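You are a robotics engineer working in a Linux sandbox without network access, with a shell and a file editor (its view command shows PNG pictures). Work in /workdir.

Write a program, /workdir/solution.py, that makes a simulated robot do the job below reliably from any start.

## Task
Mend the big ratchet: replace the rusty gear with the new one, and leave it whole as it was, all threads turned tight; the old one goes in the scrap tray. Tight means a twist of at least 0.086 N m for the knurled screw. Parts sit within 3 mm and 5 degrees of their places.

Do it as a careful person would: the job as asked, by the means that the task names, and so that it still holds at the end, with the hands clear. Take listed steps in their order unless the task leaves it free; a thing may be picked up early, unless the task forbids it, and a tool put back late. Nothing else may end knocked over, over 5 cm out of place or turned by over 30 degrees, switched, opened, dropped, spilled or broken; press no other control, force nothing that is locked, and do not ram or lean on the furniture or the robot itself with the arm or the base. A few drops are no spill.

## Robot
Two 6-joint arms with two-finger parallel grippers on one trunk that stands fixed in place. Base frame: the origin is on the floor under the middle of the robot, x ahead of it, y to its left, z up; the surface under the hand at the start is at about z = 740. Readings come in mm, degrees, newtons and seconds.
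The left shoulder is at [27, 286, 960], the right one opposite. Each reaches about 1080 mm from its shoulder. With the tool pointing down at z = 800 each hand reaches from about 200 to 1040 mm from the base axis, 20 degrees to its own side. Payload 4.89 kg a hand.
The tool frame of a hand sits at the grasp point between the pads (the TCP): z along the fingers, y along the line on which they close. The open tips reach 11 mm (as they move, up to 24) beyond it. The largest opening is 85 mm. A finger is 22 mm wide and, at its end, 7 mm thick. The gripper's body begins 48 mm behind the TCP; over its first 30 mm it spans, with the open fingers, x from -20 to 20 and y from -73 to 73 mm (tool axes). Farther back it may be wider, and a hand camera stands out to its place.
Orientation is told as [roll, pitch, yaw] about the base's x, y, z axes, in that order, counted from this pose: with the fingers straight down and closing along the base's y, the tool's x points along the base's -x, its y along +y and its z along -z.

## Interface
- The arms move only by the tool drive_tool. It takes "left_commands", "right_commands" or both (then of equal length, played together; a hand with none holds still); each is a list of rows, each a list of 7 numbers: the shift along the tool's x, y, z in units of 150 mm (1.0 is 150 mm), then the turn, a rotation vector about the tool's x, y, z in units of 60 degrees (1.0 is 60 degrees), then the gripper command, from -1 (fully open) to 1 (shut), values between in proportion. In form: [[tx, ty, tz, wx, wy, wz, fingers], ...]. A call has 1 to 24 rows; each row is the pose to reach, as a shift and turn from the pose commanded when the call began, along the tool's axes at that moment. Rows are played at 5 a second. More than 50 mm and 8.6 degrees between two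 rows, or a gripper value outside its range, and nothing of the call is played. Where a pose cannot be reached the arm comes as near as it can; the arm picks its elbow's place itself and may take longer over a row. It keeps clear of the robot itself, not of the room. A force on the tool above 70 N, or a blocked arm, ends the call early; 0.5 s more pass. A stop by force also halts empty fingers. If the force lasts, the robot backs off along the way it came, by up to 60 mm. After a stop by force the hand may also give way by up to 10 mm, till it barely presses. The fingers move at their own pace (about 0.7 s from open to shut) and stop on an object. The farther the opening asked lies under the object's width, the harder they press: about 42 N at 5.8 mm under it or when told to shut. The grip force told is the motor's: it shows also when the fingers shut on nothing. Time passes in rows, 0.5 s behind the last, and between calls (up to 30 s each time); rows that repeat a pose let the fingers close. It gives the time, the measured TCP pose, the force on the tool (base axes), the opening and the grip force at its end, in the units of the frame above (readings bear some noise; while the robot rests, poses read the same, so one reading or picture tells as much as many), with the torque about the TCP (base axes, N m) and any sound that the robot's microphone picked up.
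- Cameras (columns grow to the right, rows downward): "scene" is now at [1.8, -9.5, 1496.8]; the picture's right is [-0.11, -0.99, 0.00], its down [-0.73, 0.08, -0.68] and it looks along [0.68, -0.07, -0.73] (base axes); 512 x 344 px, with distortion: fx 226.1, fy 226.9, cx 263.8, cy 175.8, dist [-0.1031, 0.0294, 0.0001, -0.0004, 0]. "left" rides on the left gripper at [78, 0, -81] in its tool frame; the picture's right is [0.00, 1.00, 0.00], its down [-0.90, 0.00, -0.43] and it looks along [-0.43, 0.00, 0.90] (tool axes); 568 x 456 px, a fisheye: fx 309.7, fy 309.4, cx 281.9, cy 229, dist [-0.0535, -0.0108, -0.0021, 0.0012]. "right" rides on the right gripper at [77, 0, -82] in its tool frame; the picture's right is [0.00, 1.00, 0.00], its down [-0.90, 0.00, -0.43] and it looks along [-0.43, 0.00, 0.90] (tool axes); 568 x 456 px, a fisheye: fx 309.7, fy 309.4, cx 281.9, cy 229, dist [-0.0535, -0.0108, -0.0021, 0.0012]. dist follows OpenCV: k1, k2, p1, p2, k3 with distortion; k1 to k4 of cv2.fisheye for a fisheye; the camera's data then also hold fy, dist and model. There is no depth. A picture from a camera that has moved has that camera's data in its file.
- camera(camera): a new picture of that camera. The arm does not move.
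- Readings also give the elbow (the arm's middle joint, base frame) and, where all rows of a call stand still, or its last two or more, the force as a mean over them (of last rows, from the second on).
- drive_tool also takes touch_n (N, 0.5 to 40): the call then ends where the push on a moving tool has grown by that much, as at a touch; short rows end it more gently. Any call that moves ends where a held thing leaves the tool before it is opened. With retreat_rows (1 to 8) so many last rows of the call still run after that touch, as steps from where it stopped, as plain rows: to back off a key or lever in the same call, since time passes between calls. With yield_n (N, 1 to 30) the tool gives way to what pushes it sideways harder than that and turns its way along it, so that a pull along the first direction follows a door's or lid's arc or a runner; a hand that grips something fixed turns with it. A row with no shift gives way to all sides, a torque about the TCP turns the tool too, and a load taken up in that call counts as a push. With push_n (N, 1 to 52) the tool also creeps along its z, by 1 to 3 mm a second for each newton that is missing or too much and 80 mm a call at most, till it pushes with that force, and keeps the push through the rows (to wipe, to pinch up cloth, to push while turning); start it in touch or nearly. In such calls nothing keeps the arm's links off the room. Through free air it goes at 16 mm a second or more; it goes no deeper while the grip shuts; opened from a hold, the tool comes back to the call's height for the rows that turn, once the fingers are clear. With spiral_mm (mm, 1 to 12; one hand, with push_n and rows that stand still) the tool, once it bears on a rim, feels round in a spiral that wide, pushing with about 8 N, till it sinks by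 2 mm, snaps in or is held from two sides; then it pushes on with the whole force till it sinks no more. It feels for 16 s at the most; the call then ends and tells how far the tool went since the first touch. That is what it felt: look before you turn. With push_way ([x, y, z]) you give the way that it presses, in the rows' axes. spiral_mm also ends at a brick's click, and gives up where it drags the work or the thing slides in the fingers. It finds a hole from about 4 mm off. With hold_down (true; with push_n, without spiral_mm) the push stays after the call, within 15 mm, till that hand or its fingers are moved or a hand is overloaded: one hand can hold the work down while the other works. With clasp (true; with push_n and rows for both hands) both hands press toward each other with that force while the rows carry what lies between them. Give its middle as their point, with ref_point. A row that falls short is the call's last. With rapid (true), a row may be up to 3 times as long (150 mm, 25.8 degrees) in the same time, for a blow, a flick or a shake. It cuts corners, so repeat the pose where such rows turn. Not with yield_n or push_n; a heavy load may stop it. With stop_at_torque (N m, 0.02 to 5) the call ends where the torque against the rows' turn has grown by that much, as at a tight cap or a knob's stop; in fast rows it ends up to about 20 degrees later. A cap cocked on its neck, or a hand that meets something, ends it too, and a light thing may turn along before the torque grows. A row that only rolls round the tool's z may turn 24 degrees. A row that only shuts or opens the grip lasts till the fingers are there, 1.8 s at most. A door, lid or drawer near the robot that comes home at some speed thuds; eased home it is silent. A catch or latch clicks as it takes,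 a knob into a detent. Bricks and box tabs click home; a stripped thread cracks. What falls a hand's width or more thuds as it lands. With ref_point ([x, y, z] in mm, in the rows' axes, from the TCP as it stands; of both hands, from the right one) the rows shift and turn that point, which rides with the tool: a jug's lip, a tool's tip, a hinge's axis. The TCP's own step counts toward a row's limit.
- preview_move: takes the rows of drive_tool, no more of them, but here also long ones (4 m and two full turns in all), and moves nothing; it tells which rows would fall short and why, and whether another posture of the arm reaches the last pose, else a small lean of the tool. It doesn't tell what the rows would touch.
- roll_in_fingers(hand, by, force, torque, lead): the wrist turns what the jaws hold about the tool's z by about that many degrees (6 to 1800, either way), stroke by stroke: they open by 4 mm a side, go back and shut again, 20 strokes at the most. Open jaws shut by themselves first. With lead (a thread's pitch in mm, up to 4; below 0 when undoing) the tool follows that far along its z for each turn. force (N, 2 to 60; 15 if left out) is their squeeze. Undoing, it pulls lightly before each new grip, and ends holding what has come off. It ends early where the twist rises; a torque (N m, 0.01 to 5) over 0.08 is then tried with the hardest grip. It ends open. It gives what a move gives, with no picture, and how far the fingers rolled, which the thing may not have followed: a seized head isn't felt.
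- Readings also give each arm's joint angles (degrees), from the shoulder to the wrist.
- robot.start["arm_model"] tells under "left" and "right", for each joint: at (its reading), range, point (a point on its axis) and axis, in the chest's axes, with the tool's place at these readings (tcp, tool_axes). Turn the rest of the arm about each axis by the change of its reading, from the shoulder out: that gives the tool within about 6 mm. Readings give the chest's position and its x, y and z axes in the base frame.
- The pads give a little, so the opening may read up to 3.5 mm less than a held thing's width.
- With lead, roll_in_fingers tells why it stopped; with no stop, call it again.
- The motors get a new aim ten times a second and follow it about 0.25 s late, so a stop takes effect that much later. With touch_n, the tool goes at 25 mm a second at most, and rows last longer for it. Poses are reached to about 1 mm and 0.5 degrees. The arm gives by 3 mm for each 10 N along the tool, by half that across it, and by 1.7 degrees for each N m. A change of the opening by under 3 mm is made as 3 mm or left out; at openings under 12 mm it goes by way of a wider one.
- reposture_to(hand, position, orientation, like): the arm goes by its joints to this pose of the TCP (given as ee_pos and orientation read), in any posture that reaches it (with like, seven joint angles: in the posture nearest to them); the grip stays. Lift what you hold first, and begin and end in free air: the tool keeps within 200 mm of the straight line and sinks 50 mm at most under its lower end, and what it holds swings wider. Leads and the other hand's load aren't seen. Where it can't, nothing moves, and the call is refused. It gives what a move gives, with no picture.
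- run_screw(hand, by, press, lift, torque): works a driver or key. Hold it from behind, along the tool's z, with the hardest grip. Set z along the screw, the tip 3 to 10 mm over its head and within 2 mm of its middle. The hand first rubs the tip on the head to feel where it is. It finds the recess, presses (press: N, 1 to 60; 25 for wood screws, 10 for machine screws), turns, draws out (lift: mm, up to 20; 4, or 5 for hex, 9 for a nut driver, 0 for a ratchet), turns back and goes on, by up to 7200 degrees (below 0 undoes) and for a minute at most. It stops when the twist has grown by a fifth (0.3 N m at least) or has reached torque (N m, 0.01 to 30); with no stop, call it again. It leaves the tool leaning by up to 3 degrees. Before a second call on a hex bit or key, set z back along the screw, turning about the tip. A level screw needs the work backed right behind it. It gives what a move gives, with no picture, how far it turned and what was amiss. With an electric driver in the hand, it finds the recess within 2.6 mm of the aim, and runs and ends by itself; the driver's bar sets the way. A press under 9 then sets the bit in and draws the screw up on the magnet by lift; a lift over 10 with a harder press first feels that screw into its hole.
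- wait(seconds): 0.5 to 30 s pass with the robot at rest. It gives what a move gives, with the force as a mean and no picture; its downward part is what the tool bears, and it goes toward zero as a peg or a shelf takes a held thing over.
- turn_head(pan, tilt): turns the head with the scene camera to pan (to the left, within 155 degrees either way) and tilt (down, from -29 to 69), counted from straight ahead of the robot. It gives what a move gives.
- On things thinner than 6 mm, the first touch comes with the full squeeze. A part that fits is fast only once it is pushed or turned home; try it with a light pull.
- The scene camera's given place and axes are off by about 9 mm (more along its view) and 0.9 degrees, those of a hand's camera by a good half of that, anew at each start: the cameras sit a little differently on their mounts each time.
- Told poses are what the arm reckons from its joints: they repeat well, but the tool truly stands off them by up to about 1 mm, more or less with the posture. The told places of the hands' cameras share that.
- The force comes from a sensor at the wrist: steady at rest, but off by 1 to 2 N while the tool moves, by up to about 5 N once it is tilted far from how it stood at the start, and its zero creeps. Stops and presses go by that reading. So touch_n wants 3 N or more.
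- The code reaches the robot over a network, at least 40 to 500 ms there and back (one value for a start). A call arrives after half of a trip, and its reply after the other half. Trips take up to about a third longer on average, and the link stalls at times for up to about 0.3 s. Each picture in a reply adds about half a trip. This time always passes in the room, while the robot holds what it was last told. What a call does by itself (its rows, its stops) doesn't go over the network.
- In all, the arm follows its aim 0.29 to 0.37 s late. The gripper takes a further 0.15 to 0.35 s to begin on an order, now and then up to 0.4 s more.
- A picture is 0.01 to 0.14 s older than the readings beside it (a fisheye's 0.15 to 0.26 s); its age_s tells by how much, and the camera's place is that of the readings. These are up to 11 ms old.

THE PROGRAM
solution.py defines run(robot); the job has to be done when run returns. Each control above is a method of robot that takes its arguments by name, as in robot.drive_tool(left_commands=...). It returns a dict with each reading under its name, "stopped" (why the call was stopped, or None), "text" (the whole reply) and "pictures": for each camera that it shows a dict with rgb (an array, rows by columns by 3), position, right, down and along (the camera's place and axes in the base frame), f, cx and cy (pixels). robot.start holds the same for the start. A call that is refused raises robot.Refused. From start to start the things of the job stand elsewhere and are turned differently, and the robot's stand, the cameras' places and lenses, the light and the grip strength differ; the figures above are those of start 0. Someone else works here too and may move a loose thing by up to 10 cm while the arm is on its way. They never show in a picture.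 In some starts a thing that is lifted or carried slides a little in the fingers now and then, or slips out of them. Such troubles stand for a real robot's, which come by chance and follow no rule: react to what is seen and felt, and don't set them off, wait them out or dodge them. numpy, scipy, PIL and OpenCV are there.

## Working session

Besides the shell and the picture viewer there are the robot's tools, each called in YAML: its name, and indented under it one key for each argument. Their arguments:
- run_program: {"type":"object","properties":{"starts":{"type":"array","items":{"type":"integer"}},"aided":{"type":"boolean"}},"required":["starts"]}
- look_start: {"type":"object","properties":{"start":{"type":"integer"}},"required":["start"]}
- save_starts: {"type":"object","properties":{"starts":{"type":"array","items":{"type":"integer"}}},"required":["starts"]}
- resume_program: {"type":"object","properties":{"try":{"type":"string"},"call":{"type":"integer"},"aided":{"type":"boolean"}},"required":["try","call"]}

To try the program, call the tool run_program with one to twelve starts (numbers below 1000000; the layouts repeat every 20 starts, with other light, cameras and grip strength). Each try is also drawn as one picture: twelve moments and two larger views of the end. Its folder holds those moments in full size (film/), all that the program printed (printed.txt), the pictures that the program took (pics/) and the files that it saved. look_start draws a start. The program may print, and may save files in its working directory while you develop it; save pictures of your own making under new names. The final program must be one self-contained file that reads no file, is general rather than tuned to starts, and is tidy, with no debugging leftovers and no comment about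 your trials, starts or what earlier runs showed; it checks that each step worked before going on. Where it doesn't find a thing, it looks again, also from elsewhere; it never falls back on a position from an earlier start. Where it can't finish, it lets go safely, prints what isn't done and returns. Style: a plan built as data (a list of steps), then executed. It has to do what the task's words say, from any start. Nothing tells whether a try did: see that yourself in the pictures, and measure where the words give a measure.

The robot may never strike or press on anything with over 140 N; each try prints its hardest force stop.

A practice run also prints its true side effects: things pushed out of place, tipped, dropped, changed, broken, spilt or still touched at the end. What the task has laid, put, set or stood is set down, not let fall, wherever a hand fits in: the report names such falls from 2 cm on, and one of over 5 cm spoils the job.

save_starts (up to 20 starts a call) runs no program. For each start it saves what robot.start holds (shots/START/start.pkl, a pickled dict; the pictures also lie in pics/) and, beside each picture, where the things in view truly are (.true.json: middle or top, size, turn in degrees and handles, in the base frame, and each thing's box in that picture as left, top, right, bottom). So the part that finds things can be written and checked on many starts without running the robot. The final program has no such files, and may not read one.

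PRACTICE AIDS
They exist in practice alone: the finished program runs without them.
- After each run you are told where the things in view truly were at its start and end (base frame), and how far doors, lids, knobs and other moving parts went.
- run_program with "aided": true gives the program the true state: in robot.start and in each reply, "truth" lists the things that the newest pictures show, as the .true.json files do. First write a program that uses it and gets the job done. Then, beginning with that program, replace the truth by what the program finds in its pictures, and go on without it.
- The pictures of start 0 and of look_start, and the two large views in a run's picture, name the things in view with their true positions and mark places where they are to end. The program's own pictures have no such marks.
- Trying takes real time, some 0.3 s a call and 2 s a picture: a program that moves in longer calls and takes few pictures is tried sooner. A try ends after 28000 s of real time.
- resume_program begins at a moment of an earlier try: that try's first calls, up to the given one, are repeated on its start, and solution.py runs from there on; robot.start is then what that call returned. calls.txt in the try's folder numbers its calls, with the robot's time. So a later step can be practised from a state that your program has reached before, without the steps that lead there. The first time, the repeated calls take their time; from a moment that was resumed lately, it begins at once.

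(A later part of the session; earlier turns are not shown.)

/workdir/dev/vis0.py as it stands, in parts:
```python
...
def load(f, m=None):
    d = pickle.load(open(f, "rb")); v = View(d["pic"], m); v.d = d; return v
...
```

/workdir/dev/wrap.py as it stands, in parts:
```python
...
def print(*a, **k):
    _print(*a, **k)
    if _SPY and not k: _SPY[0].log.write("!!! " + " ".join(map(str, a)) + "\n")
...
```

```bash
cd /workdir && cat src/p7_*.py; cat dev/build.sh dev/wrap.py dev/drop.py
```

```text
# ---------------------------------------------------------------------------- the steps

STROKE = (-120.0, 162.0)      # the yaws between which the wrist turns a screw
STROKE_LEAD = PITCH * (STROKE[1] - STROKE[0]) / 360
SCREW_GRIP, GEAR_GRIP, COVER_GRIP = 12.3, 5.0, 27.8   # the TCP above a head, a square, the cover's underside
SCREW_GAP, GEAR_GAP, COVER_GAP = 28.0, 40.0, 52.0     # openings to take them and to let them go
COVER_CARRY = SEATED_GEAR_TOP + COVER_GRIP + 6
COVER_ASIDE = POST - np.mean(list(THREADS.values()))  # so far along, the screws hang on either side of the post
GEAR_CARRY = BODY_TOP + GEAR_HEIGHT + GEAR_GRIP + 10
TIGHT = 0.086


def make_room(job):
    job.left.travel(job.left.rest)


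def find_the_ratchet(job):
    job.ratchet = search(job.right, "the ratchet", rust_spots,
                         lambda spot: find_ratchet(job.right.peer(spot.xy, TRAVEL + 35)))


def calibrate_right_camera(job):
    """Work out how the camera sits on its hand, from five sights of the screw block's holes."""
    arm, block, sights = job.right, look_at_block(job), []
    for ahead, height, yaw, pitch in ((50, 85, 0, 25), (0, 140, 0, 0), (0, 90, -90, 0), (0, 90, 90, 0), (0, 60, 0, 0)):
        arm.travel(point(block.xy + (ahead, 0), BLOCK_TOP + height), yaw, pitch, over=BLOCK_TOP + 85)
        view = arm.look()
        seen = find_block(view)
        holes = [hole_centre(view, hole[:2], BLOCK_TOP, 3.8) for hole in block_holes(*seen.xy, seen.yaw)] if seen else [None]
        if any(hole is None for hole in holes) or distance(seen.xy, block.xy) > 25:
            raise Trouble("the screw block's holes are not to be seen")
        holes.sort(key=lambda xy: xy @ heading(block.yaw))
        sights.append((view, view.project([point(xy, BLOCK_TOP) for xy in holes])))
    arm.mount = fit_mount(sights, block_holes, (*block.xy, block.yaw))


def measure_ratchet(job):
    """Take the ratchet's place from its cover and its two screws together."""
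    arm = job.right
    cover = inspect_cover(arm, job.ratchet)
    if not cover or cover.z != BODY_TOP:
        raise Trouble("the cover's outline is unclear")
    view, axes = arm.look(), [cover.xy]
    for along in THREADS.values():
        head = find_head(view, cover.xy + along * heading(cover.yaw), HEAD_TOP)
        axes += [head.xy - along * heading(cover.yaw)] if head else []
    job.ratchet = cover._replace(xy=np.mean(axes, axis=0))
    job.cover, job.old_gear = [job.ratchet], [job.ratchet]


def head_on_ratchet(job, name):
    job.right.set_grip(max(job.right.grip, SCREW_GAP))
    return find_head(job.right.peer(job.thread(name)), job.thread(name), HEAD_TOP + THREAD_DEPTH)


def reach_for_screw(arm, xy, z, yaw):
    arm.set_grip(SCREW_GAP)
    arm.travel(point(xy, z + 30), np.clip(yaw, -20, 20))
    arm.move(point(xy, z + 30), yaw)
    arm.reach_down(xy, z, yaw)


def regrip_screw(arm, xy, z, yaw):
    """Let go of the head, bring the wrist round to this yaw and take the head again."""
    arm.set_grip(SCREW_GAP)
    arm.move(point(xy, z), yaw)
    arm.move(point(xy, z), yaw)
    arm.take(HEAD_WIDTH)


def holds_fast(arm):
    """Pull lightly at the held screw: does its thread hold it?"""
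    start = arm.pos
    held = arm.move(start + 4 * UP, step=1.0, touch_n=TOUCH) or arm.pos[2] < start[2] + 1.5
    arm.move(start, step=2.0)
    return held


def undo_screw(job, name):
    """Turn a screw out of its thread, and leave it standing in the cover."""
    arm, xy, z = job.right, job.thread(name), HEAD_TOP + SCREW_GRIP
    reach_for_screw(arm, xy, z, STROKE[0])
    for stroke in range(1, 16):
        regrip_screw(arm, xy, z, STROKE[0])
        arm.move(arm.pos + STROKE_LEAD * UP, STROKE[1])
        if stroke * STROKE_LEAD > THREAD_DEPTH + 0.5 and not holds_fast(arm):
            arm.set_grip(SCREW_GAP)
            return
    raise Trouble("the screw does not come out")


def start_screw(job, name):
    """Turn the screw that stands in the cover until its thread holds it."""
    arm, xy, z = job.right, job.thread(name), HEAD_TOP + THREAD_DEPTH + SCREW_GRIP
    if not head_on_ratchet(job, name):
        rescue_screw(job, name)
    reach_for_screw(arm, xy, z - 2, STROKE[1])
    arm.take(HEAD_WIDTH)
    for _ in range(5):
        arm.move(None, STROKE[0], push_n=4.0)
        regrip_screw(arm, xy, z - 2, STROKE[1])
        if holds_fast(arm):
            arm.set_grip(SCREW_GAP)
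            return
    raise Trouble("the thread does not take the screw")


def tighten_screw(job, name):
    """Run a started screw down to its seat, then turn on until the pads slip, and read the twist."""
    arm, xy, z = job.right, job.thread(name), HEAD_TOP + SCREW_GRIP
    if distance(arm.pos, xy) > 5 or arm.pos[2] > z + 10:
        reach_for_screw(arm, xy, z + 1, STROKE[1])
    for _ in range(12):
        regrip_screw(arm, xy, z + 1, STROKE[1])
        if not arm.move(arm.pos - STROKE_LEAD * UP, STROKE[0], stop_at_torque=0.08):
            continue
        regrip_screw(arm, xy, z, max(arm.yaw, 0.0))
        idle, twists = arm.twist, []
        for turn in (16, 8, 8, 8, 8, 8, 8):
            arm.move(None, arm.yaw - turn)
            twists.append(arm.twist - idle)
        if max(twists) >= TIGHT:
            arm.set_grip(SCREW_GAP)
            return
    raise Trouble("the screw does not come tight")


def take_cover(job):
    arm = job.right
    cover = search(arm, "the cover", lambda view: [find_cover(view)], lambda spot: inspect_cover(arm, spot), job.cover)
    job.cover, yaw = [cover], wrap(cover.yaw + 90, 180)
    arm.set_grip(COVER_GAP)
    arm.move(point(cover.xy, arm.pos[2]), yaw)
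    arm.reach_down(cover.xy, cover.z + COVER_GRIP, yaw, early=10.0)
    arm.take(BOSS_WIDTH)
    if arm.move(arm.pos + 10 * UP, step=3.4, touch_n=TOUCH + 7):
        raise Trouble("something holds the cover down")


def lay_cover(job, place, feel):
    """Carry the held cover to this place, lay it down and give its pose as it then lies."""
    arm, z = job.right, place.z + COVER_GRIP
    job.cover.append(place)
    arm.travel(point(place.xy, COVER_CARRY if feel else z + 14), job.yaw, over=COVER_CARRY)
    arm.set_in(place.xy, z, job.yaw, feel)
    arm.set_grip(COVER_GAP)
    job.cover = [place]
    return inspect_cover(arm, place)


def take_off_cover(job):
    """Lift the cover, with the screws standing in it, and lay it across the body's end and the handle's post."""
    place = Pose(job.ratchet.xy + COVER_ASIDE * heading(job.ratchet.yaw), job.ratchet.yaw, (BODY_TOP + POST_TOP) / 2)
    take_cover(job)
    cover = lay_cover(job, place, feel=False)
    if not cover or distance(cover.xy, job.ratchet.xy) < 58:
        raise Trouble("the cover is not clear of the gear")


def put_on_cover(job):
    take_cover(job)
    cover = lay_cover(job, job.ratchet, feel=True)
    if not cover or cover.z != BODY_TOP or distance(cover.xy, job.ratchet.xy) > 2.0 \
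            or distance(cover.xy + THREADS["outer"] * heading(cover.yaw), job.thread("outer")) > 2.0:
        raise Trouble("the cover does not sit right")


def grip_square(arm, gear):
    """Take a standing gear by its square, after a last look that it is still there."""
    yaw = wrap(gear.yaw, 90)
    arm.set_grip(GEAR_GAP)
    arm.travel(point(gear.xy, gear.z + GEAR_GRIP + 30), yaw)
    if fit_outline([arm.look()], SQUARE_OUTLINE, gear, 2.4, 3.0).score < 0.25:
        raise Trouble("the gear is no longer where it was seen")
    arm.reach_down(gear.xy, gear.z + GEAR_GRIP, yaw)
    arm.take(SQUARE)


def take_gear(arm, gear):
    grip_square(arm, gear)
    arm.move(arm.pos + 10 * UP, step=5.0)


def calibrate_left_camera(job):
    """Work out how the camera sits on its hand, from sights of the rusty gear's square, whose place is known."""
    job.right.travel(job.right.rest)
    arm, top, sights = job.left, point(job.ratchet.xy, SEATED_GEAR_TOP), []
    for shift in ((45, 0, 90), (0, 0, 130), (0, 50, 50), (0, -40, 50), (0, 0, 35)):
        arm.travel(top + shift, over=TRAVEL - 15, within=40.0)
        view = arm.look()
        square = fit_outline([view], SQUARE_OUTLINE, job.ratchet._replace(z=SEATED_GEAR_TOP), 6 if sights else 13, 8)
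        if square.score < 0.25:
            raise Trouble("the rusty gear's square is unclear")
        sights.append((view, view.project(point(square.xy, square.z))))
        arm.mount = fit_mount(sights, lambda: top)


def lies_in_tray(job):
    view = look_at_tray(job)
    return any(distance(spot.xy, job.tray.xy) < 55 for spot in rust_spots(view))


def scrap_old_gear(job):
    arm, z = job.left, TRAY_FLOOR + GEAR_HEIGHT + GEAR_GRIP
    if not lies_in_tray(job):
        gear = search(arm, "the rusty gear", rust_spots, lambda spot: inspect_gear(arm, spot, rust_spots), job.old_gear)
        job.old_gear = [gear]
        take_gear(arm, gear)
        arm.travel(point(job.tray.xy, z + 34), over=GEAR_CARRY)
        arm.set_in(job.tray.xy, z, 0.0)
        arm.set_grip(GEAR_GAP)
        if not lies_in_tray(job):
            raise Trouble("the rusty gear is not in the tray")
    arm.travel(arm.rest)


def fit_new_gear(job):
    arm, z = job.right, SEATED_GEAR_TOP + GEAR_GRIP
    gear = search(arm, "the new gear", gear_spots, lambda spot: inspect_gear(arm, spot, gear_spots), job.new_gear)
    job.new_gear = [gear, job.ratchet]
    take_gear(arm, gear)
    across = heading(job.ratchet.yaw + 90)
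    beside = job.ratchet.xy + 70 * across * np.sign((gear.xy - job.ratchet.xy) @ across)
    arm.travel(point(job.ratchet.xy, GEAR_CARRY), job.yaw, over=GEAR_CARRY,
               via=[beside] * (distance(gear.xy, job.ratchet.xy) > 60))
    arm.set_in(job.ratchet.xy, z, job.yaw, feel=True)
    arm.set_grip(GEAR_GAP)
    job.new_gear = [job.ratchet]
    gear = inspect_gear(arm, job.ratchet)
    if not gear or gear.z != SEATED_GEAR_TOP or distance(gear.xy, job.ratchet.xy) > 2.5:
        raise Trouble("the new gear does not sit right")


def square_up_gear(job):
    """Turn the new gear, if need be, until its square stands as the old one's did."""
    arm = job.right
    for _ in range(3):
        gear = inspect_gear(arm, job.ratchet)
        if not gear:
            break
        if abs(wrap(gear.yaw - job.ratchet.yaw, 90)) < 2.0:
            return
        grip_square(arm, gear._replace(xy=job.ratchet.xy))
        arm.move(None, job.yaw)
        arm.set_grip(GEAR_GAP)
    raise Trouble("the new gear's square is not true to the ratchet")


def check_ratchet(job):
    arm = job.right
    view = arm.peer(job.thread("inner"))
    if not all(find_head(view, job.thread(name), HEAD_TOP) for name in THREADS):
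        raise Trouble("a screw is missing")
    arm.travel(arm.rest)


PLAN = [
    ("make room for the right arm", make_room),
    ("find the ratchet", find_the_ratchet),
    ("calibrate the right camera", calibrate_right_camera),
    ("measure the ratchet", measure_ratchet),
    ("undo the outer screw", undo_screw, "outer"),
    ("undo the inner screw", undo_screw, "inner"),
    ("take off the cover", take_off_cover),
    ("calibrate the left camera", calibrate_left_camera),
    ("put the rusty gear in the scrap tray", scrap_old_gear),
    ("fit the new gear", fit_new_gear),
    ("put on the cover", put_on_cover),
    ("start the inner screw", start_screw, "inner"),
    ("start the outer screw", start_screw, "outer"),
    ("tighten the outer screw", tighten_screw, "outer"),
    ("tighten the inner screw", tighten_screw, "inner"),
    ("square up the new gear", square_up_gear),
    ("look the ratchet over", check_ratchet),
]
ATTEMPTS = 5


def attempt(job, title, action, *details):
    """Try a step until it works; between tries, nothing stays in the hands."""
    for _ in range(ATTEMPTS):
        try:
            action(job, *details)
            return True
        except Trouble as trouble:
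            print(f"Trying to {title}: {trouble}")
            for arm in (job.left, job.right):
                with contextlib.suppress(Trouble):
                    arm.let_go()
    return False


def run(robot):
    job = Job(robot)
    for done, step in enumerate(PLAN):
        if not attempt(job, *step):
            print("Not done: " + "; ".join(title for title, *_ in PLAN[done:]))
            return
    print("The ratchet is mended, and the rusty gear is in the scrap tray.")
#!/bin/bash
cd /workdir
cat src/p[0-9]_*.py > solution.py
if [ "$1" = dev ]; then cat dev/wrap.py >> solution.py; shift; for f in "$@"; do cat "$f" >> solution.py; done; fi
python3 -m py_compile solution.py && wc -l solution.py


# ---- development wrapper
import pickle as _pk, sys as _sys, traceback as _tb
np.set_printoptions(precision=1, suppress=True, linewidth=220)
_real_run = run
def _where():
    f, names = _sys._getframe(2), []
    while f:
        n = f.f_code.co_name
        if n in ("run", "_real_run"): break
        if n not in ("_play", "move", "travel", "search", "look", "attempt", "places", "inspect", "<lambda>", "call", "candidates", "_where", "<genexpr>"): names.append(n)
        f = f.f_back
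    return ">".join(names[::-1])
class _Spy:
    def __init__(s, robot):
        s.robot, s.start, s.Refused, s.n, s.known = robot, robot.start, robot.Refused, 0, {}
        s.last = robot.start; s.log = open("log.txt", "w"); s.truth(robot.start)
    def truth(s, r):
        t = r.get("truth")
        if not t: return ""
        t = t["things"] if isinstance(t, dict) else t
        s.things = t; out = ""; k = 0
        for x in t:
            if "centre" not in x or x["name"] in ("scrap", "leaflet"): continue
            n = x["name"]
            if n == "knurled screw": k += 1; n = "screw%d" % k
            v = (*x["centre"], x["yaw"], x["tilt"])
            if s.known.get(n) != v: out += " [%s %g %g %g y%g t%g]" % (n.replace("ratchet ", ""), *v)
            s.known[n] = v
        return out
    def __getattr__(s, name):
        def call(**kw):
            s.n += 1
            r = getattr(s.robot, name)(**kw)
            side = kw.get("camera") or kw.get("hand") or ("left" if "left_commands" in kw else "right")
            if side == "scene": side = "right"
            o = {k: v for k, v in kw.items() if "commands" not in k and k != "camera"}
            rows = kw.get(side + "_commands")
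            if "time" in r: s.last = r
            g = lambda k: s.last.get(side + "_" + k)
            snd = [l for l in r["text"].split("\n") if "sound" in l or "short" in l]
            if name != "wait": s.log.write("%d %.1f %s %s %s%s p%s o%s F%s T%s op%s/%s %s%s%s\n" % (s.n, s.last["time"], _where(), side[0], len(rows) if rows else name, o or "", g("ee_pos"), g("orientation"), g("contact_force"), g("ft_torque") and g("ft_torque")[2], g("opening"), g("finger_force"), (r.get("stopped") or "")[16:90], snd or "", s.truth(r)))
            s.log.flush()
            if name == "camera":
                _pk.dump(dict(pic=r["pictures"][kw["camera"]], pos=g("ee_pos"), ori=g("orientation"), opening=g("opening"), known=dict(s.known), truth=r.get("truth"), mount=_JOB[0].right.mount if side == "right" else _JOB[0].left.mount, where=_where()), open("v%03d.pkl" % s.n, "wb"))
            return r
        return call
_JOB = []
_job_init = Job.__init__
def _init(s, robot): _job_init(s, robot); _JOB[:] = [s]
Job.__init__ = _init
_fit = fit_outline
def fit_outline(view, outline, *a, **k):
    p = _fit(view, outline, *a, **k)
    _SPY[0].log.write("      fit %s n%d: %.2f %.2f yaw %.2f z %.1f score %.2f\n" % (_sys._getframe(1).f_code.co_name, len(outline), *p.xy, p.yaw, p.z, p.score))
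    return p
_SPY = []
_print = print
def print(*a, **k):
    _print(*a, **k)
    if _SPY and not k: _SPY[0].log.write("!!! " + " ".join(map(str, a)) + "\n")
def run(robot):
    spy = _Spy(robot); _SPY[:] = [spy]
    try: _real_run(spy)
    except Exception: _tb.print_exc(file=_sys.stdout)
    print("calls", spy.n)
_fm = fit_mount
def fit_mount(sights, marks, unknowns=()):
    m = _fm(sights, marks, unknowns)
    r = "" if len(unknowns) else np.array([v.set_mount(m).project(marks()) - p for v, p in sights]).ravel()
    _SPY[0].log.write("      mount %s res %s\n" % (m, r))
    return m

# ---- development: deliberate drops
import os as _os
_RNG = np.random.default_rng(int.from_bytes(_os.urandom(4), "little"))
_ARM = {"left": None}      # distance still to be carried before the drop
_play0 = Arm._play
def _play(self, poses, **options):
    todo = _ARM.get("todo")
    if todo is None or not self.load or (_ARM.get("width") and _ARM["width"] != self.load):
        return _play0(self, poses, **options)
    last = self.pos
    for k, pose in enumerate(poses):
        todo -= np.linalg.norm(pose[:3] - last); last = pose[:3]
        if todo <= 0:
            rows = []
            for j, pose in enumerate(poses[:k + 2]):
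                turn = Rotation.from_matrix(self.axes.T @ attitude(*pose[3:])).as_rotvec(degrees=True)
                rows.append([*map(float, self.axes.T @ (pose[:3] - self.pos) / 150), *map(float, turn / 60), 1.0 if j < k else 1 - 2 * (self.load + 6) / OPEN])
            rows += [rows[-1]] * 2
            self._note(self.robot.drive_tool(**{f"{self.side}_commands": rows[:24]}))
            print("DROP of width", self.load, "at", self.pos)
            _ARM["todo"] = None; self.load = None
            self._note(self.robot.wait(seconds=2.0))
            raise Slipped("it slipped out of the fingers")
    _ARM["todo"] = todo
    return _play0(self, poses, **options)
Arm._play = _play
def _known(): return _SPY[0].known
def _state():
    return " ".join("[%s %g %g %g y%g t%g]" % (n, *v) for n, v in _known().items() if "block" not in n and "tray" not in n)
```

```bash
cd /workdir && cat dev/sp1.py dev/cases.py dev/ed.py dev/fit1.py dev/x2.py dev/show.py dev/lg.py; ls runs | tail -60 | tr '\n' ' '
```

```text
from cases import *
import collections
fs=[f for f in sorted(glob.glob('/workdir/runs/02[0-3]_*/v*.pkl'))]
def rat(run):
    for l in open(run+'/log.txt'):
        m=re.search(r'\[rusty gear (\S+) (\S+)',l)
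        if m: return Pose(np.array([float(m.group(1)),float(m.group(2))]),-90.)
    return None
mode=sys.argv[1]; lines=[]
for f in fs:
    d=pickle.load(open(f,'rb')); w=d['where']; kn=d['known']; run=os.path.dirname(f)
    if mode=='ratchet' and w.startswith('find_the_ratchet'):
        v=V(f); sp=spots_of(OLD_GEAR,v,BODY_TOP+15); G=np.array(kn['rusty gear'][:2])
        r=find_ratchet(v) if 'peer' in w else None
        print(f[-14:],'peer' in w,[np.round(s.xy-G) for s in sp],r and (np.round(r.xy-G),round(r.score,2)))
    if mode=='new' and 'new gear' in kn and (w=='fit_new_gear' or w=='_survey' or w.startswith('fit_new_gear') and 'peer' in w and 'cover' not in w) and (d['pos'][2]>960 or 'peer' in w):
        v=V(f); t=kn['new gear']; p=v.on_level(v.project(np.array(t[:3])),TABLE+25)
        G=Pose(np.array(kn['gear block'][:2])+(125,130),-90.)
        sp=spots_of(NEW_GEAR,v,ratchet=G)
        print(f[-14:],w[:8],'peer' in w,t[4],' '.join('*%d'%distance(s.xy,p) if distance(s.xy,p)<25 else '(%d,%d)'%tuple(s.xy-G.xy) for s in sp))
from ev import *
import re
def cases(prefix='021'):
    """list of (run, name, truth, [views]) from survey pictures"""
    out=[]
    for d in sorted(glob.glob('/workdir/runs/%s_*'%prefix)):
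        fs=sorted(glob.glob(d+'/v*.pkl')); cur=[]
        for f in fs:
            x=pickle.load(open(f,'rb'))
            if x['where'].startswith('_survey'): cur.append((f,x))
        i=0; wide=None
        while i<len(cur):
            f,x=cur[i]
            if x['pos'][2]>960 and 'peer' not in x['where']: wide=f; i+=1; continue
            if 'peer' in x['where'] and i+2<len(cur) and 'peer' not in cur[i+1][1]['where'] and cur[i+2][1]['pos'][2]<900:
                p=cur[i+1][1]['pos']; kn=cur[i+2][1]['known']
                n=min((k for k in kn if 'block' not in k and 'tray' not in k),key=lambda k:distance(kn[k],p))
                out.append((d.split('/')[-1],n,kn[n],[wide]+[c[0] for c in cur[i:i+3]],kn)); i+=3
            else: i+=1
    return out
def V(f): return L(f,pickle.load(open(f,'rb'))['mount'])
def crop(v,p,r=70,s=2):
    c=v.project(np.array(p[:3],float)); im=cv2.getRectSubPix(v.rgb,(2*r,2*r),tuple(map(float,c)))
    return cv2.resize(im[::-1,::-1],None,fx=s,fy=s,interpolation=cv2.INTER_CUBIC).copy()
if __name__=='__main__':
    cs=cases(); ims=[]
    for run,n,t,fs,kn in cs:
        if sys.argv[1] in n and t[4]>3:
            for f in fs[1:3]:
                im=crop(V(f),t,int(sys.argv[2]),140/int(sys.argv[2])); cv2.putText(im,'%s z%g y%g t%g'%(run[-2:],*t[2:]),(3,14),0,0.5,(255,255,0)); ims.append(im)
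    save('m.png',tile(ims,6))
def sub(f,a,b):
    f='/workdir/src/'+f
    s=open(f).read(); assert s.count(a)==1,(f,a,s.count(a)); open(f,'w').write(s.replace(a,b))
def between(f,a,b,new):
    f='/workdir/src/'+f
    s=open(f).read(); i=s.index(a); j=s.index(b,i+1) if b else len(s); open(f,'w').write(s[:i]+new+s[j:])
from fit0 import *
MID={3:20.,4:20.}
def rings(shape,poses,n=12):
    axis=poses[:,3:]/np.linalg.norm(poses[:,3:],axis=1,keepdims=True)
    u=np.cross(axis,(0.6,0.48,0.64)); u/=np.linalg.norm(u,axis=1,keepdims=True)
    frame=np.stack([u,np.cross(axis,u),axis],1)
    a=np.arange(n)*2*np.pi/n; mid=MID[len(shape)]
    local=np.array([[(1.02*r*np.cos(t),1.02*r*np.sin(t),h-mid) for h in (lo,hi) for t in a] for lo,hi,r in shape])
    return poses[:,None,None,:3]+np.einsum('spk,nkj->nspj',local,frame)
def edges(v):
    g=np.sqrt(v.smooth/v.table_colour)
    m=np.sqrt((cv2.Sobel(g,-1,1,0)**2+cv2.Sobel(g,-1,0,1)**2).mean(-1))/8
    return (m/(m+0.03)*v.clear).astype(np.float32)
def fit_solid(views,kind,shape,guess,reach,rise,WE=0.0,seed=0):
    rng=np.random.default_rng(seed); L=shape[-1][1]; crops=[]
    for v in views:
        e=evidence(v,kind); g=edges(v); c=v.project(guess); half=(L*0.75+reach)*v.focal[0]/np.linalg.norm(guess-v.place)
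        k=50/half*1.3
        M=np.array([[k,0,65-k*c[0]],[0,k,65-k*c[1]]])
        blur=lambda im: cv2.warpAffine(cv2.GaussianBlur(im,(0,0),0.4/k),M,(130,130))
        crops.append((v,M,blur(e),blur(g)))
    def score(poses):
        R=rings(shape,poses); out=np.zeros(len(poses))
        for v,M,e,g in crops:
            P=((v.project(R)@M[:,:2].T+M[:,2])*16).astype(np.int32)
            for i,p in enumerate(P):
                m=np.zeros((130,130),np.uint8)
                for s in p: cv2.fillConvexPoly(m,cv2.convexHull(s),1,8,4)
                out[i]+=cv2.mean(e,m)[0]-cv2.mean(e,cv2.dilate(m,K7)-m)[0]
                if WE: out[i]+=WE*cv2.mean(g,m-cv2.erode(m,K3))[0]
        return out/len(views)
    def unit(p): p[...,3:]/=np.linalg.norm(p[...,3:],axis=-1,keepdims=True); return p
    NC=48
    poses=unit(np.hstack([np.tile(guess,(NC,1)),rng.normal(size=(NC,3))]))
    if len(shape)==4: poses[:,5]=np.where(poses[:,5]<-0.5,-poses[:,5],poses[:,5])
    sc=np.full(NC,-9.)
    for k,(spread,keep) in enumerate(zip(np.geomspace(0.3,0.015,16),np.geomspace(NC,2,16).astype(int))):
        b=np.argsort(-sc)[:keep]; poses,sc=poses[b],sc[b]
        n=(2400 if k==0 else 600)//keep
        step=rng.uniform(-1,1,(keep,n,6))*(reach,reach,rise,0,0,0) if k==0 else rng.normal(size=(keep,n,6))*spread*np.repeat([L/3,1],3)*rng.uniform(0.3,1.2,(keep,n,1))
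        new=unit(poses[:,None]+step)
        s=score(new.reshape(-1,6)).reshape(keep,n)
        if len(shape)==4: s[new[...,5]<-0.55]=-9
        better=s.max(1)>sc
        poses[better],sc[better]=new[np.arange(keep),s.argmax(1)][better],s.max(1)[better]
    return poses[sc.argmax()],sc.max()
K7=cv2.getStructuringElement(cv2.MORPH_ELLIPSE,(7,7)); K3=cv2.getStructuringElement(cv2.MORPH_CROSS,(3,3))
def draw(v,shape,pose,r):
    im=cv2.resize(v.rgb,None,fx=2,fy=2,interpolation=cv2.INTER_CUBIC)
    for s in v.project(rings(shape,pose[None],24))[0]: cv2.polylines(im,[cv2.convexHull(((s*2+.5)*16).astype(np.int32))],True,(0,255,0),1,cv2.LINE_AA,4)
    c=v.project(pose[:3])*2
    return cv2.resize(cv2.getRectSubPix(im,(4*r,4*r),tuple(map(float,c)))[::-1,::-1],(240,240),interpolation=cv2.INTER_AREA)
def job(a):
    (run,n,t,fs,kn),WE=a; cv2.setNumThreads(1)
    kind,shape=KIND[n]; vs=[V(f) for f in fs[1:]]; t0=time.time(); rng=np.random.default_rng(1)
    g=np.array([*(np.array(t[:2])+rng.normal(0,3,2)),780.])
    p,s=fit_solid(vs,kind,shape,g,20 if kind!='brass' else 12,30 if kind!='brass' else 36,WE)
    return '%s %-10s t%3d: d %s tilt %4.0f (%+4.0f) head %4.0f score %.2f  %.1fs'%(run[-2:],n,t[4],p[:3]+p[3:]*(shape[-1][1]/2-20)-t[:3],np.degrees(np.arccos(p[5])),np.degrees(np.arccos(p[5]))-t[4],bearing(p[3:5]),s,time.time()-t0),[draw(v,shape,p,75 if kind!='brass' else 40) for v in vs[:2]]
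if __name__=='__main__':
    from multiprocessing import Pool
    np.set_printoptions(precision=1,formatter={'float':lambda x:'%5.1f'%x})
    cs=[c for c in pickle.load(open('cs021.pkl','rb')) if sys.argv[1] in c[1] and c[1] in KIND and (c[2][4]>3 or 'new' in c[1])]
    res=Pool(os.cpu_count()).map(job,[(c,float(sys.argv[2])) for c in cs])
    for r in res: print(r[0])
    save('m.png',tile(sum((r[1] for r in res),[]),8))

def _survey(job, arm, names):
    arm.rise(TRAVEL); arm.set_grip(OPEN)
    arm.travel(point(job.ratchet.xy + (-100, 0), SURVEY), pitch=8.0, within=80); arm.look()
    print("AFTER", " ".join("[%s %+.0f %+.0f %g y%g t%g]" % (n, *(np.array(_known()[n][:2]) - job.ratchet.xy), *_known()[n][2:]) for n in names))
    for n in names:
        x, y, z, _, _ = _known()[n]
        if z < 700: continue
        xy = np.array([x, y]) + _RNG.normal(0, 4, 2)
        with contextlib.suppress(Trouble):
            arm.peer(xy, TRAVEL + 10)
            for yaw in (-30, 30):
                arm.travel(point(xy, TRAVEL - 15), yaw, over=TRAVEL - 15); arm.look()
    arm.travel(arm.rest)
def _real_run(robot):
    job = Job(robot)
    for step in PLAN[:6]: attempt(job, *step)
    print("G", job.ratchet.xy)
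    _ARM["todo"] = d = _RNG.uniform(15, 125) if _RNG.uniform() < 0.75 else None; print("cover after", d)
    try: take_off_cover(job)
    except Trouble as t: print(t)
    _survey(job, job.right, ["ratchet cover", "screw1", "screw2"])
    k = _known()["ratchet cover"]
    if distance(k, job.ratchet.xy) > 70 or abs(k[0] - job.ratchet.xy[0]) > 45:
        calibrate_left_camera(job)
        _ARM["todo"] = d = _RNG.uniform(25, 200); print("rusty after", d)
        try: scrap_old_gear(job)
        except Trouble as t: print(t)
        _survey(job, job.left, ["rusty gear"])
    _ARM["todo"] = d = _RNG.uniform(20, 200); print("new after", d)
    try: fit_new_gear(job)
    except Trouble as t: print(t)
    _survey(job, job.right, ["new gear"])
from ev import *
# show.py run n n n ...
d=glob.glob('../runs/%s*'%sys.argv[1])[0]; ims=[]
for n in sys.argv[2:]:
    f=d+'/v%03d.pkl'%int(n); v=L(f,pickle.load(open(f,'rb'))['mount']); im=v.rgb.copy(); im[~v.clear,0]=np.maximum(im[~v.clear,0],60); ims.append(im[::-1,::-1])
save('m.png',tile(ims,min(3,len(ims))))
import sys,re,glob
d=glob.glob('/workdir/runs/%s*'%sys.argv[1])[0]; a,b=int(sys.argv[2]),int(sys.argv[3]); n=0
pat=sys.argv[4] if len(sys.argv)>4 else None
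for l in open(d+'/log.txt'):
    m=re.match(r'(\d+) ',l)
    if m: n=int(m.group(1))
    if a<=n<=b and (not pat or re.search(pat,l)):
        l=l.rstrip().replace(', ',',').replace("'",'').replace('the force on the tool changed by as much as was asked; the comm','TOUCH').replace('ght hand): ','').replace('t hand): ','')
        l=re.sub(r'TOUCH[a-z ]*','TOUCH ',l); l=re.sub(r'^(\d+ \S+ )\w+>',r'\1',l); l=re.sub(r'o\[[^,]*,[^,]*,([^\]]*)\]',r'y\1',l)
        print(l[:230])
012_start32 013_start4 014_start4 015_start4 016_start4 017_start23 017_start25 017_start30 018_start23 018_start25 018_start30 018_start31 019_start16 019_start23 019_start25 019_start30 019_start31 019_start4 020_start40 020_start41 020_start42 020_start44 020_start46 020_start47 020_start48 020_start52 020_start54 020_start55 020_start57 020_start58 021_start40 021_start41 021_start42 021_start44 021_start46 021_start47 021_start48 021_start52 021_start54 021_start55 021_start57 021_start58 022_start60 022_start61 022_start62 022_start63 022_start64 022_start65 022_start66 022_start67 022_start68 022_start69 023_start60 023_start61 023_start63 023_start65 023_start70 023_start71 023_start72 023_start73 
```

View /workdir/start0/pics/000_scene.png

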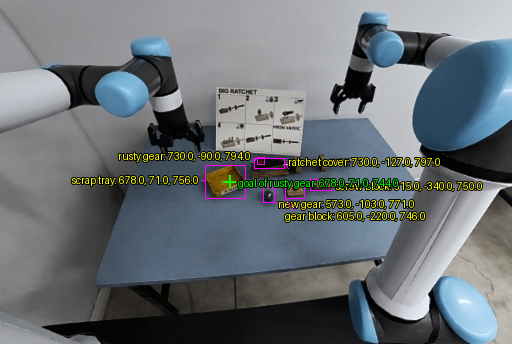

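```bash
cd /workdir && grep -n -A22 "def head_in_block\|def start_screw\|def park_screw\|def look_at_block" src_A/p[57]*.py | cut -d- -f3- | cut -c1-150 | head -120; grep -n -B4 -A3 "slipped" runs/023_start72/log.txt runs/022_start62/log.txt | cut -c1-330
```

```text
src_A/p5_job.py:48:def look_at_block(job):
    """Find the screw block; give the picture that shows it."""
    def inspect(spot):
        view = job.right.peer(spot.xy)
        block = find_block(view)
        if block and distance(block.xy, spot.xy) > 25:
            view = job.right.peer(block.xy)
            block = find_block(view)
        return block and (block, view)

    job.block, view = search(job.right, "the screw block", lambda view: [find_block(view)], inspect, [job.block])
    return view


def look_at_tray(job):
    """Find the scrap tray; give the picture that shows it."""
    def inspect(spot):
        view = job.left.peer(spot.xy, TRAVEL + 65)
        tray = find_tray(view)
        if tray and distance(tray.xy, spot.xy) > 25:
            view = job.left.peer(tray.xy, TRAVEL + 65)
            tray = find_tray(view)
        return tray and (tray, view)

src_A/p7_steps.py:65:def head_in_block(job, name):
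    view = look_at_block(job)
    return find_head(view, job.parking_hole(name), BLOCK_TOP + HEAD)


def reach_for_screw(arm, xy, z, yaw):
    arm.set_grip(SCREW_GAP)
    arm.travel(point(xy, z + 30), np.clip(yaw, -20, 20))
    arm.move(point(xy, z + 30), yaw)
    arm.reach_down(xy, z, yaw)


def regrip_screw(arm, xy, z, yaw):
    """Let go of the head, bring the wrist round to this yaw and take the head again."""
    arm.set_grip(SCREW_GAP)
    arm.move(point(xy, z), yaw)
    arm.move(point(xy, z), yaw)
    arm.take(HEAD_WIDTH)


def holds_fast(arm):
    """Pull lightly at the held screw: does its thread hold it?"""
    start = arm.pos

src_A/p7_steps.py:94:def park_screw(job, name):
    """Stand the held screw in its hole of the screw block."""
    arm = job.right
    arm.move(arm.pos + 16 * UP, step=4.0)
    look_at_block(job)
    z = BLOCK_TOP + tip_reach(HEAD_WIDTH)
    arm.move(point(job.parking_hole(name), z + 35), job.yaw, step=25.0)
    arm.set_in(job.parking_hole(name), z + 1, job.yaw, rim=SHANK)
    arm.set_grip(SCREW_GAP)


def take_out_screw(job, name):
    arm, xy, z = job.right, job.thread(name), HEAD_TOP + SCREW_GRIP
    if head_on_ratchet(job, name):
        reach_for_screw(arm, xy, z, STROKE[0])
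        for stroke in range(1, 16):
            regrip_screw(arm, xy, z, STROKE[0])
            arm.move(arm.pos + STROKE_LEAD * UP, STROKE[1])
            if stroke * STROKE_LEAD > THREAD_DEPTH - 0.5 and not holds_fast(arm):
                break
        else:
            raise Trouble("the screw does not come out")
        park_screw(job, name)

src_A/p7_steps.py:123:def start_screw(job, name):
    """Bring a screw from the block to its thread, and turn it until the thread holds it."""
    arm, xy, z = job.right, job.thread(name), HEAD_TOP + THREAD_DEPTH + SCREW_GRIP
    head = head_in_block(job, name)
    if not head and head_on_ratchet(job, name):
        reach_for_screw(arm, xy, z, STROKE[1])
    else:
        if not head:
            rescue_screw(job, name)
            head = head_in_block(job, name)
        if not head:
            raise Trouble("the screw is not in the block")
        reach_for_screw(arm, head.xy, head.z + SCREW_GRIP, job.yaw)
        arm.take(HEAD_WIDTH)
        arm.move(arm.pos + 20 * UP, step=4.0)
        arm.travel(point(xy, z + 30), job.yaw)
        arm.move(point(xy, z + 30), STROKE[1])
        arm.set_in(xy, z + 0.5, STROKE[1], rim=PLATE + 1)
        arm.move(None, STROKE[0], push_n=4.0)
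    for _ in range(2):
        regrip_screw(arm, xy, z - 2, STROKE[1])
        arm.move(None, STROKE[0], push_n=4.0)
        if holds_fast(arm):
runs/023_start72/log.txt-259-249 391.2 put_on_cover>take_cover>reach_down r 1 p[730.8, -85.6, 819.9] o[0.2, -0.2, 0.3] F[-0.5, -1.3, 0.1] T-0.01 op52.4/0.0 
runs/023_start72/log.txt-260-250 393.5 put_on_cover>take_cover>take>set_grip r 1 p[731.0, -85.5, 820.9] o[0.1, -0.2, 0.3] F[-0.5, -1.3, 2.4] T-0.01 op38.8/34.1  [cover 730 -123 800 y-90 t3] [screw1 730 -138 800 y5 t3] [screw2 730 -176 802 y30 t3]
runs/023_start72/log.txt-261-251 394.8 put_on_cover>take_cover r 3{'touch_n': 12.0} p[730.7, -85.6, 829.3] o[0.3, -0.3, 0.3] F[-0.4, -0.3, -2.8] T-0.01 op38.8/34.6  [cover 730 -122 808 y-90 t2] [screw1 729 -138 809 y5 t2] [screw2 730 -176 810 y30 t2]
runs/023_start72/log.txt-262-252 396.4 put_on_cover>lay_cover r 7 p[731.1, -55.3, 860.6] o[0.1, -0.4, 0.3] F[-0.4, -0.4, -0.7] T-0.02 op0.0/28.4  (right hand): the held thing left the tool; the commanded pose is now the [cover 731 -117 800 y-90 t2] [screw1 731 -132 800 y6 t2] [screw2 730 -163 806 y12 t62]
runs/023_start72/log.txt:263:!!! Trying to put on the cover: it slipped out of the fingers
runs/023_start72/log.txt-264-253 397.7 let_go>set_grip r 1 p[730.9, -55.0, 860.6] o[0.1, -0.4, 0.3] F[-0.4, -1.1, -0.1] T-0.02 op12.1/0.1 
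runs/023_start72/log.txt-265-254 398.7 let_go>rise r 1 p[731.0, -54.9, 874.3] o[0.1, -0.4, 0.3] F[-0.4, -1.5, 0.0] T-0.03 op12.1/0.1 
runs/023_start72/log.txt-266-255 400.4 put_on_cover>take_cover>inspect_cover>set_grip r 1 p[731.1, -54.9, 874.4] o[0.1, -0.4, 0.3] F[-0.7, -1.4, -0.2] T-0.03 op84.9/0.1 
--
runs/022_start62/log.txt-230-222 390.3 fit_new_gear>take_gear>grip_square>reach_down r 1 p[518.6, -76.4, 808.3] o[0.2, 0.0, 18.5] F[0.7, 0.2, -1.2] T-0.01 op40.1/0.0 
runs/022_start62/log.txt-231-223 392.0 fit_new_gear>take_gear>grip_square>take>set_grip r 1 p[518.6, -76.3, 808.4] o[0.2, 0.0, 18.5] F[0.4, 0.7, -1.0] T-0.01 op18.8/33.2  [new gear 518 -77 772 y-72 t0]
runs/022_start62/log.txt-232-224 393.4 fit_new_gear>take_gear r 2 p[518.4, -76.5, 817.9] o[0.2, 0.0, 18.5] F[-0.4, 1.0, -5.1] T-0.02 op18.8/33.0  [new gear 518 -77 781 y-72 t0]
runs/022_start62/log.txt-233-225 395.2 fit_new_gear r 13 p[566.2, -46.7, 868.6] o[0.2, 0.4, 12.5] F[-0.5, -0.1, -0.6] T0.0 op0.0/24.2  (right hand): the held thing left the tool; the commanded pose is now the [new gear 519 -77 771 y-72 t0]
runs/022_start62/log.txt:234:!!! Trying to fit the new gear: it slipped out of the fingers
runs/022_start62/log.txt-235-226 396.8 let_go>set_grip r 1 p[566.1, -46.6, 868.2] o[0.3, 0.3, 12.5] F[-0.8, -0.1, -0.5] T-0.01 op12.0/0.0 
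runs/022_start62/log.txt-236-227 397.9 let_go>rise r 1 p[566.0, -46.5, 875.4] o[-0.2, 0.4, 12.5] F[-0.3, -0.4, -1.4] T-0.02 op12.0/0.1 
runs/022_start62/log.txt-237-228 400.0 fit_new_gear>inspect_gear>set_grip r 1 p[566.0, -46.4, 875.4] o[-0.2, 0.4, 12.5] F[-0.3, -0.2, -1.8] T-0.02 op84.7/0.1 
```

```bash
cd /workdir && python3 - <<'E'
import json,glob
for s in sorted(glob.glob('shots/*'),key=lambda x:int(x.split('/')[1]))[:20]:
    t=json.load(open(glob.glob(s+'/pics/*scene.true.json')[0])); t=t['things'] if isinstance(t,dict) else t
    d={x['name']:x for x in t}
    G=d['rusty gear']['centre']; l=d.get('leaflet')
    print(s,G[:2],{k:v for k,v in l.items() if k not in('name','box')} if l else None)
E
cat dev/ev.py; grep -h "AFTER" runs/02[01]*/printed.txt | grep cover | cut -c1-200
```

```text
shots/0 [730.0, -90.0] None
shots/1 [680.0, -40.0] {'centre': [920.0, -123.0, 873.0], 'size': [420.0, 193.0, 265.0], 'yaw': -96.0, 'tilt': 0, 'foot_top_z': [740.0, 1005.0]}
shots/2 [730.0, 10.0] None
shots/3 [730.0, 10.0] None
shots/4 [680.0, -40.0] {'centre': [921.0, -196.0, 873.0], 'size': [420.0, 193.0, 265.0], 'yaw': -90.0, 'tilt': 0, 'foot_top_z': [740.0, 1005.0]}
shots/5 [630.0, 10.0] {'centre': [860.0, -102.0, 873.0], 'size': [420.0, 193.0, 265.0], 'yaw': -91.0, 'tilt': 0, 'foot_top_z': [740.0, 1005.0]}
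shots/6 [630.0, 110.0] {'centre': [879.0, 30.0, 873.0], 'size': [420.0, 193.0, 265.0], 'yaw': -92.0, 'tilt': 0, 'foot_top_z': [740.0, 1005.0]}
shots/7 [630.0, 60.0] {'centre': [808.0, 13.0, 873.0], 'size': [420.0, 193.0, 265.0], 'yaw': -93.0, 'tilt': 0, 'foot_top_z': [740.0, 1005.0]}
shots/8 [730.0, 10.0] None
shots/9 [730.0, 10.0] None
shots/10 [630.0, -40.0] None
shots/11 [730.0, 60.0] None
shots/12 [730.0, 10.0] {'centre': [896.0, -120.0, 873.0], 'size': [420.0, 193.0, 265.0], 'yaw': -89.0, 'tilt': 0, 'foot_top_z': [740.0, 1005.0]}
shots/13 [730.0, 10.0] None
shots/14 [680.0, 110.0] None
shots/15 [780.0, -40.0] None
shots/16 [780.0, 10.0] None
shots/17 [780.0, -90.0] None
shots/18 [730.0, 10.0] None
shots/19 [730.0, 60.0] {'centre': [960.0, -19.0, 873.0], 'size': [420.0, 193.0, 265.0], 'yaw': -97.0, 'tilt': 0, 'foot_top_z': [740.0, 1005.0]}
import pickle,glob,sys,time
import numpy as np
np.set_printoptions(precision=2,suppress=True,linewidth=220)
import os
for f in sorted(glob.glob('/workdir/src/p[123]_*.py')): exec(open(f).read())
def L(f,m=None):
    d=pickle.load(open(f,'rb')); o=d['ori']
    v=View(d['pic'],np.zeros(6) if m is None else m,np.array(d['pos']),attitude(o[2],o[1],o[0]),d['opening']); v.d=d; return v
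def save(name, im, gamma=0.7):
    cv2.imwrite("/workdir/pics/" + name, (255 * (np.clip(im,0,255)[:, :, ::-1] / 255.) ** gamma).astype(np.uint8))
def tile(ims,cols):
    ims=list(ims)
    while len(ims)%cols: ims.append(np.zeros_like(ims[0]))
    return np.vstack([np.hstack(ims[i:i+cols]) for i in range(0,len(ims),cols)])
M=pickle.load(open('/workdir/dev/mounts.pkl','rb'))
AFTER [new gear 573 -103 772 y-9 t0] [ratchet cover 625 -132 750 y-119 t177] [screw1 648 -166 749 y61 t90] [screw2 599 -178 752 y-65 t180] [rusty gear 730 -90 795 y-90 t0]
AFTER [new gear 755 -177 771 y87 t0] [ratchet cover 617 -50 757 y-99 t27] [screw1 611 -66 756 y-59 t51] [screw2 570 -36 749 y52 t90] [rusty gear 680 -39 795 y-90 t0]
AFTER [new gear 518 -77 771 y-72 t0] [ratchet cover 667 1 757 y-99 t28] [screw1 662 -15 756 y17 t50] [screw2 596 -74 747 y50 t68] [rusty gear 730 10 794 y-91 t0]
AFTER [new gear 575 -31 771 y133 t0] [ratchet cover 611 -68 756 y-85 t131] [screw1 607 -84 753 y-114 t115] [screw2 568 -121 747 y47 t68] [rusty gear 680 -40 795 y-90 t0]
AFTER [new gear 709 -50 771 y-128 t0] [ratchet cover 502 114 747 y-90 t0] [screw1 499 111 754 y9 t90] [screw2 503 55 751 y10 t42] [rusty gear 630 110 795 y-90 t0]
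AFTER [new gear 516 37 771 y-81 t0] [ratchet cover 442 63 747 y-90 t0] [screw1 441 42 751 y5 t37] [screw2 442 -32 752 y-6 t180] [rusty gear 630 60 795 y-90 t0]
AFTER [new gear 571 -31 771 y-36 t0] [ratchet cover 600 86 747 y-90 t0] [screw1 609 84 754 y0 t90] [screw2 620 -17 752 y-108 t180] [rusty gear 730 10 795 y-90 t0]
AFTER [new gear 512 -26 771 y-171 t0] [ratchet cover 606 20 747 y-90 t0] [screw1 610 -2 751 y14 t63] [screw2 607 -61 749 y-19 t90] [rusty gear 730 10 794 y-90 t0]
AFTER [new gear 761 5 771 y55 t0] [ratchet cover 557 113 747 y-90 t0] [screw1 557 97 752 y4 t0] [screw2 557 60 752 y18 t0] [rusty gear 680 110 795 y-90 t0]
AFTER [new gear 665 -174 779 y-74 t0] [ratchet cover 711 -109 764 y-88 t18] [screw1 713 -127 761 y12 t37] [screw2 698 -316 749 y90 t90] [rusty gear 780 -40 795 y-90 t0]
AFTER [new gear 662 -10 771 y135 t0] [ratchet cover 705 -102 747 y-93 t0] [screw1 613 38 749 y100 t90] [screw2 671 -121 749 y-75 t90] [rusty gear 780 -90 794 y-90 t0]
AFTER [new gear 809 4 771 y55 t0] [ratchet cover 675 -14 762 y-91 t50] [screw1 671 -31 759 y-24 t75] [screw2 565 100 749 y-65 t90] [rusty gear 730 10 794 y-90 t0]
AFTER [ratchet cover +0 -105 799 y-90 t2] [screw1 +0 -122 799 y6 t2] [screw2 -1 -159 806 y62 t0]
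AFTER [ratchet cover -1 -104 799 y-90 t2] [screw1 -1 -120 799 y0 t2] [screw2 -1 -157 806 y5 t0]
AFTER [ratchet cover -1 -85 797 y-89 t0] [screw1 -66 -100 749 y-104 t90] [screw2 -77 -281 747 y110 t67]
AFTER [ratchet cover +0 -105 799 y-90 t2] [screw1 +0 -121 799 y5 t2] [screw2 +0 -159 806 y3 t0]
AFTER [ratchet cover +1 -85 797 y-90 t0] [screw1 +1 -153 807 y-11 t173] [screw2 -71 -215 749 y127 t90]
AFTER [ratchet cover +0 -78 801 y-89 t8] [screw1 +0 -94 799 y13 t19] [screw2 -3 -214 792 y26 t67]
AFTER [ratchet cover +1 -106 799 y-90 t2] [screw1 +1 -121 799 y8 t2] [screw2 +1 -159 806 y26 t0]
AFTER [ratchet cover +4 -101 799 y-91 t2] [screw1 +4 -116 799 y4 t2] [screw2 -3 -181 798 y-19 t121]
AFTER [ratchet cover -0 -105 799 y-90 t2] [screw1 -0 -121 799 y5 t2] [screw2 -0 -158 806 y5 t0]
AFTER [ratchet cover +0 -104 799 y-90 t2] [screw1 +0 -119 799 y10 t2] [screw2 +0 -157 806 y4 t0]
AFTER [ratchet cover +0 -69 813 y-90 t19] [screw1 +0 -87 808 y6 t40] [screw2 -3 -132 795 y-6 t101]
AFTER [ratchet cover +1 -80 797 y-89 t0] [screw1 -70 -166 749 y-118 t90] [screw2 +2 -212 792 y-113 t67]
```

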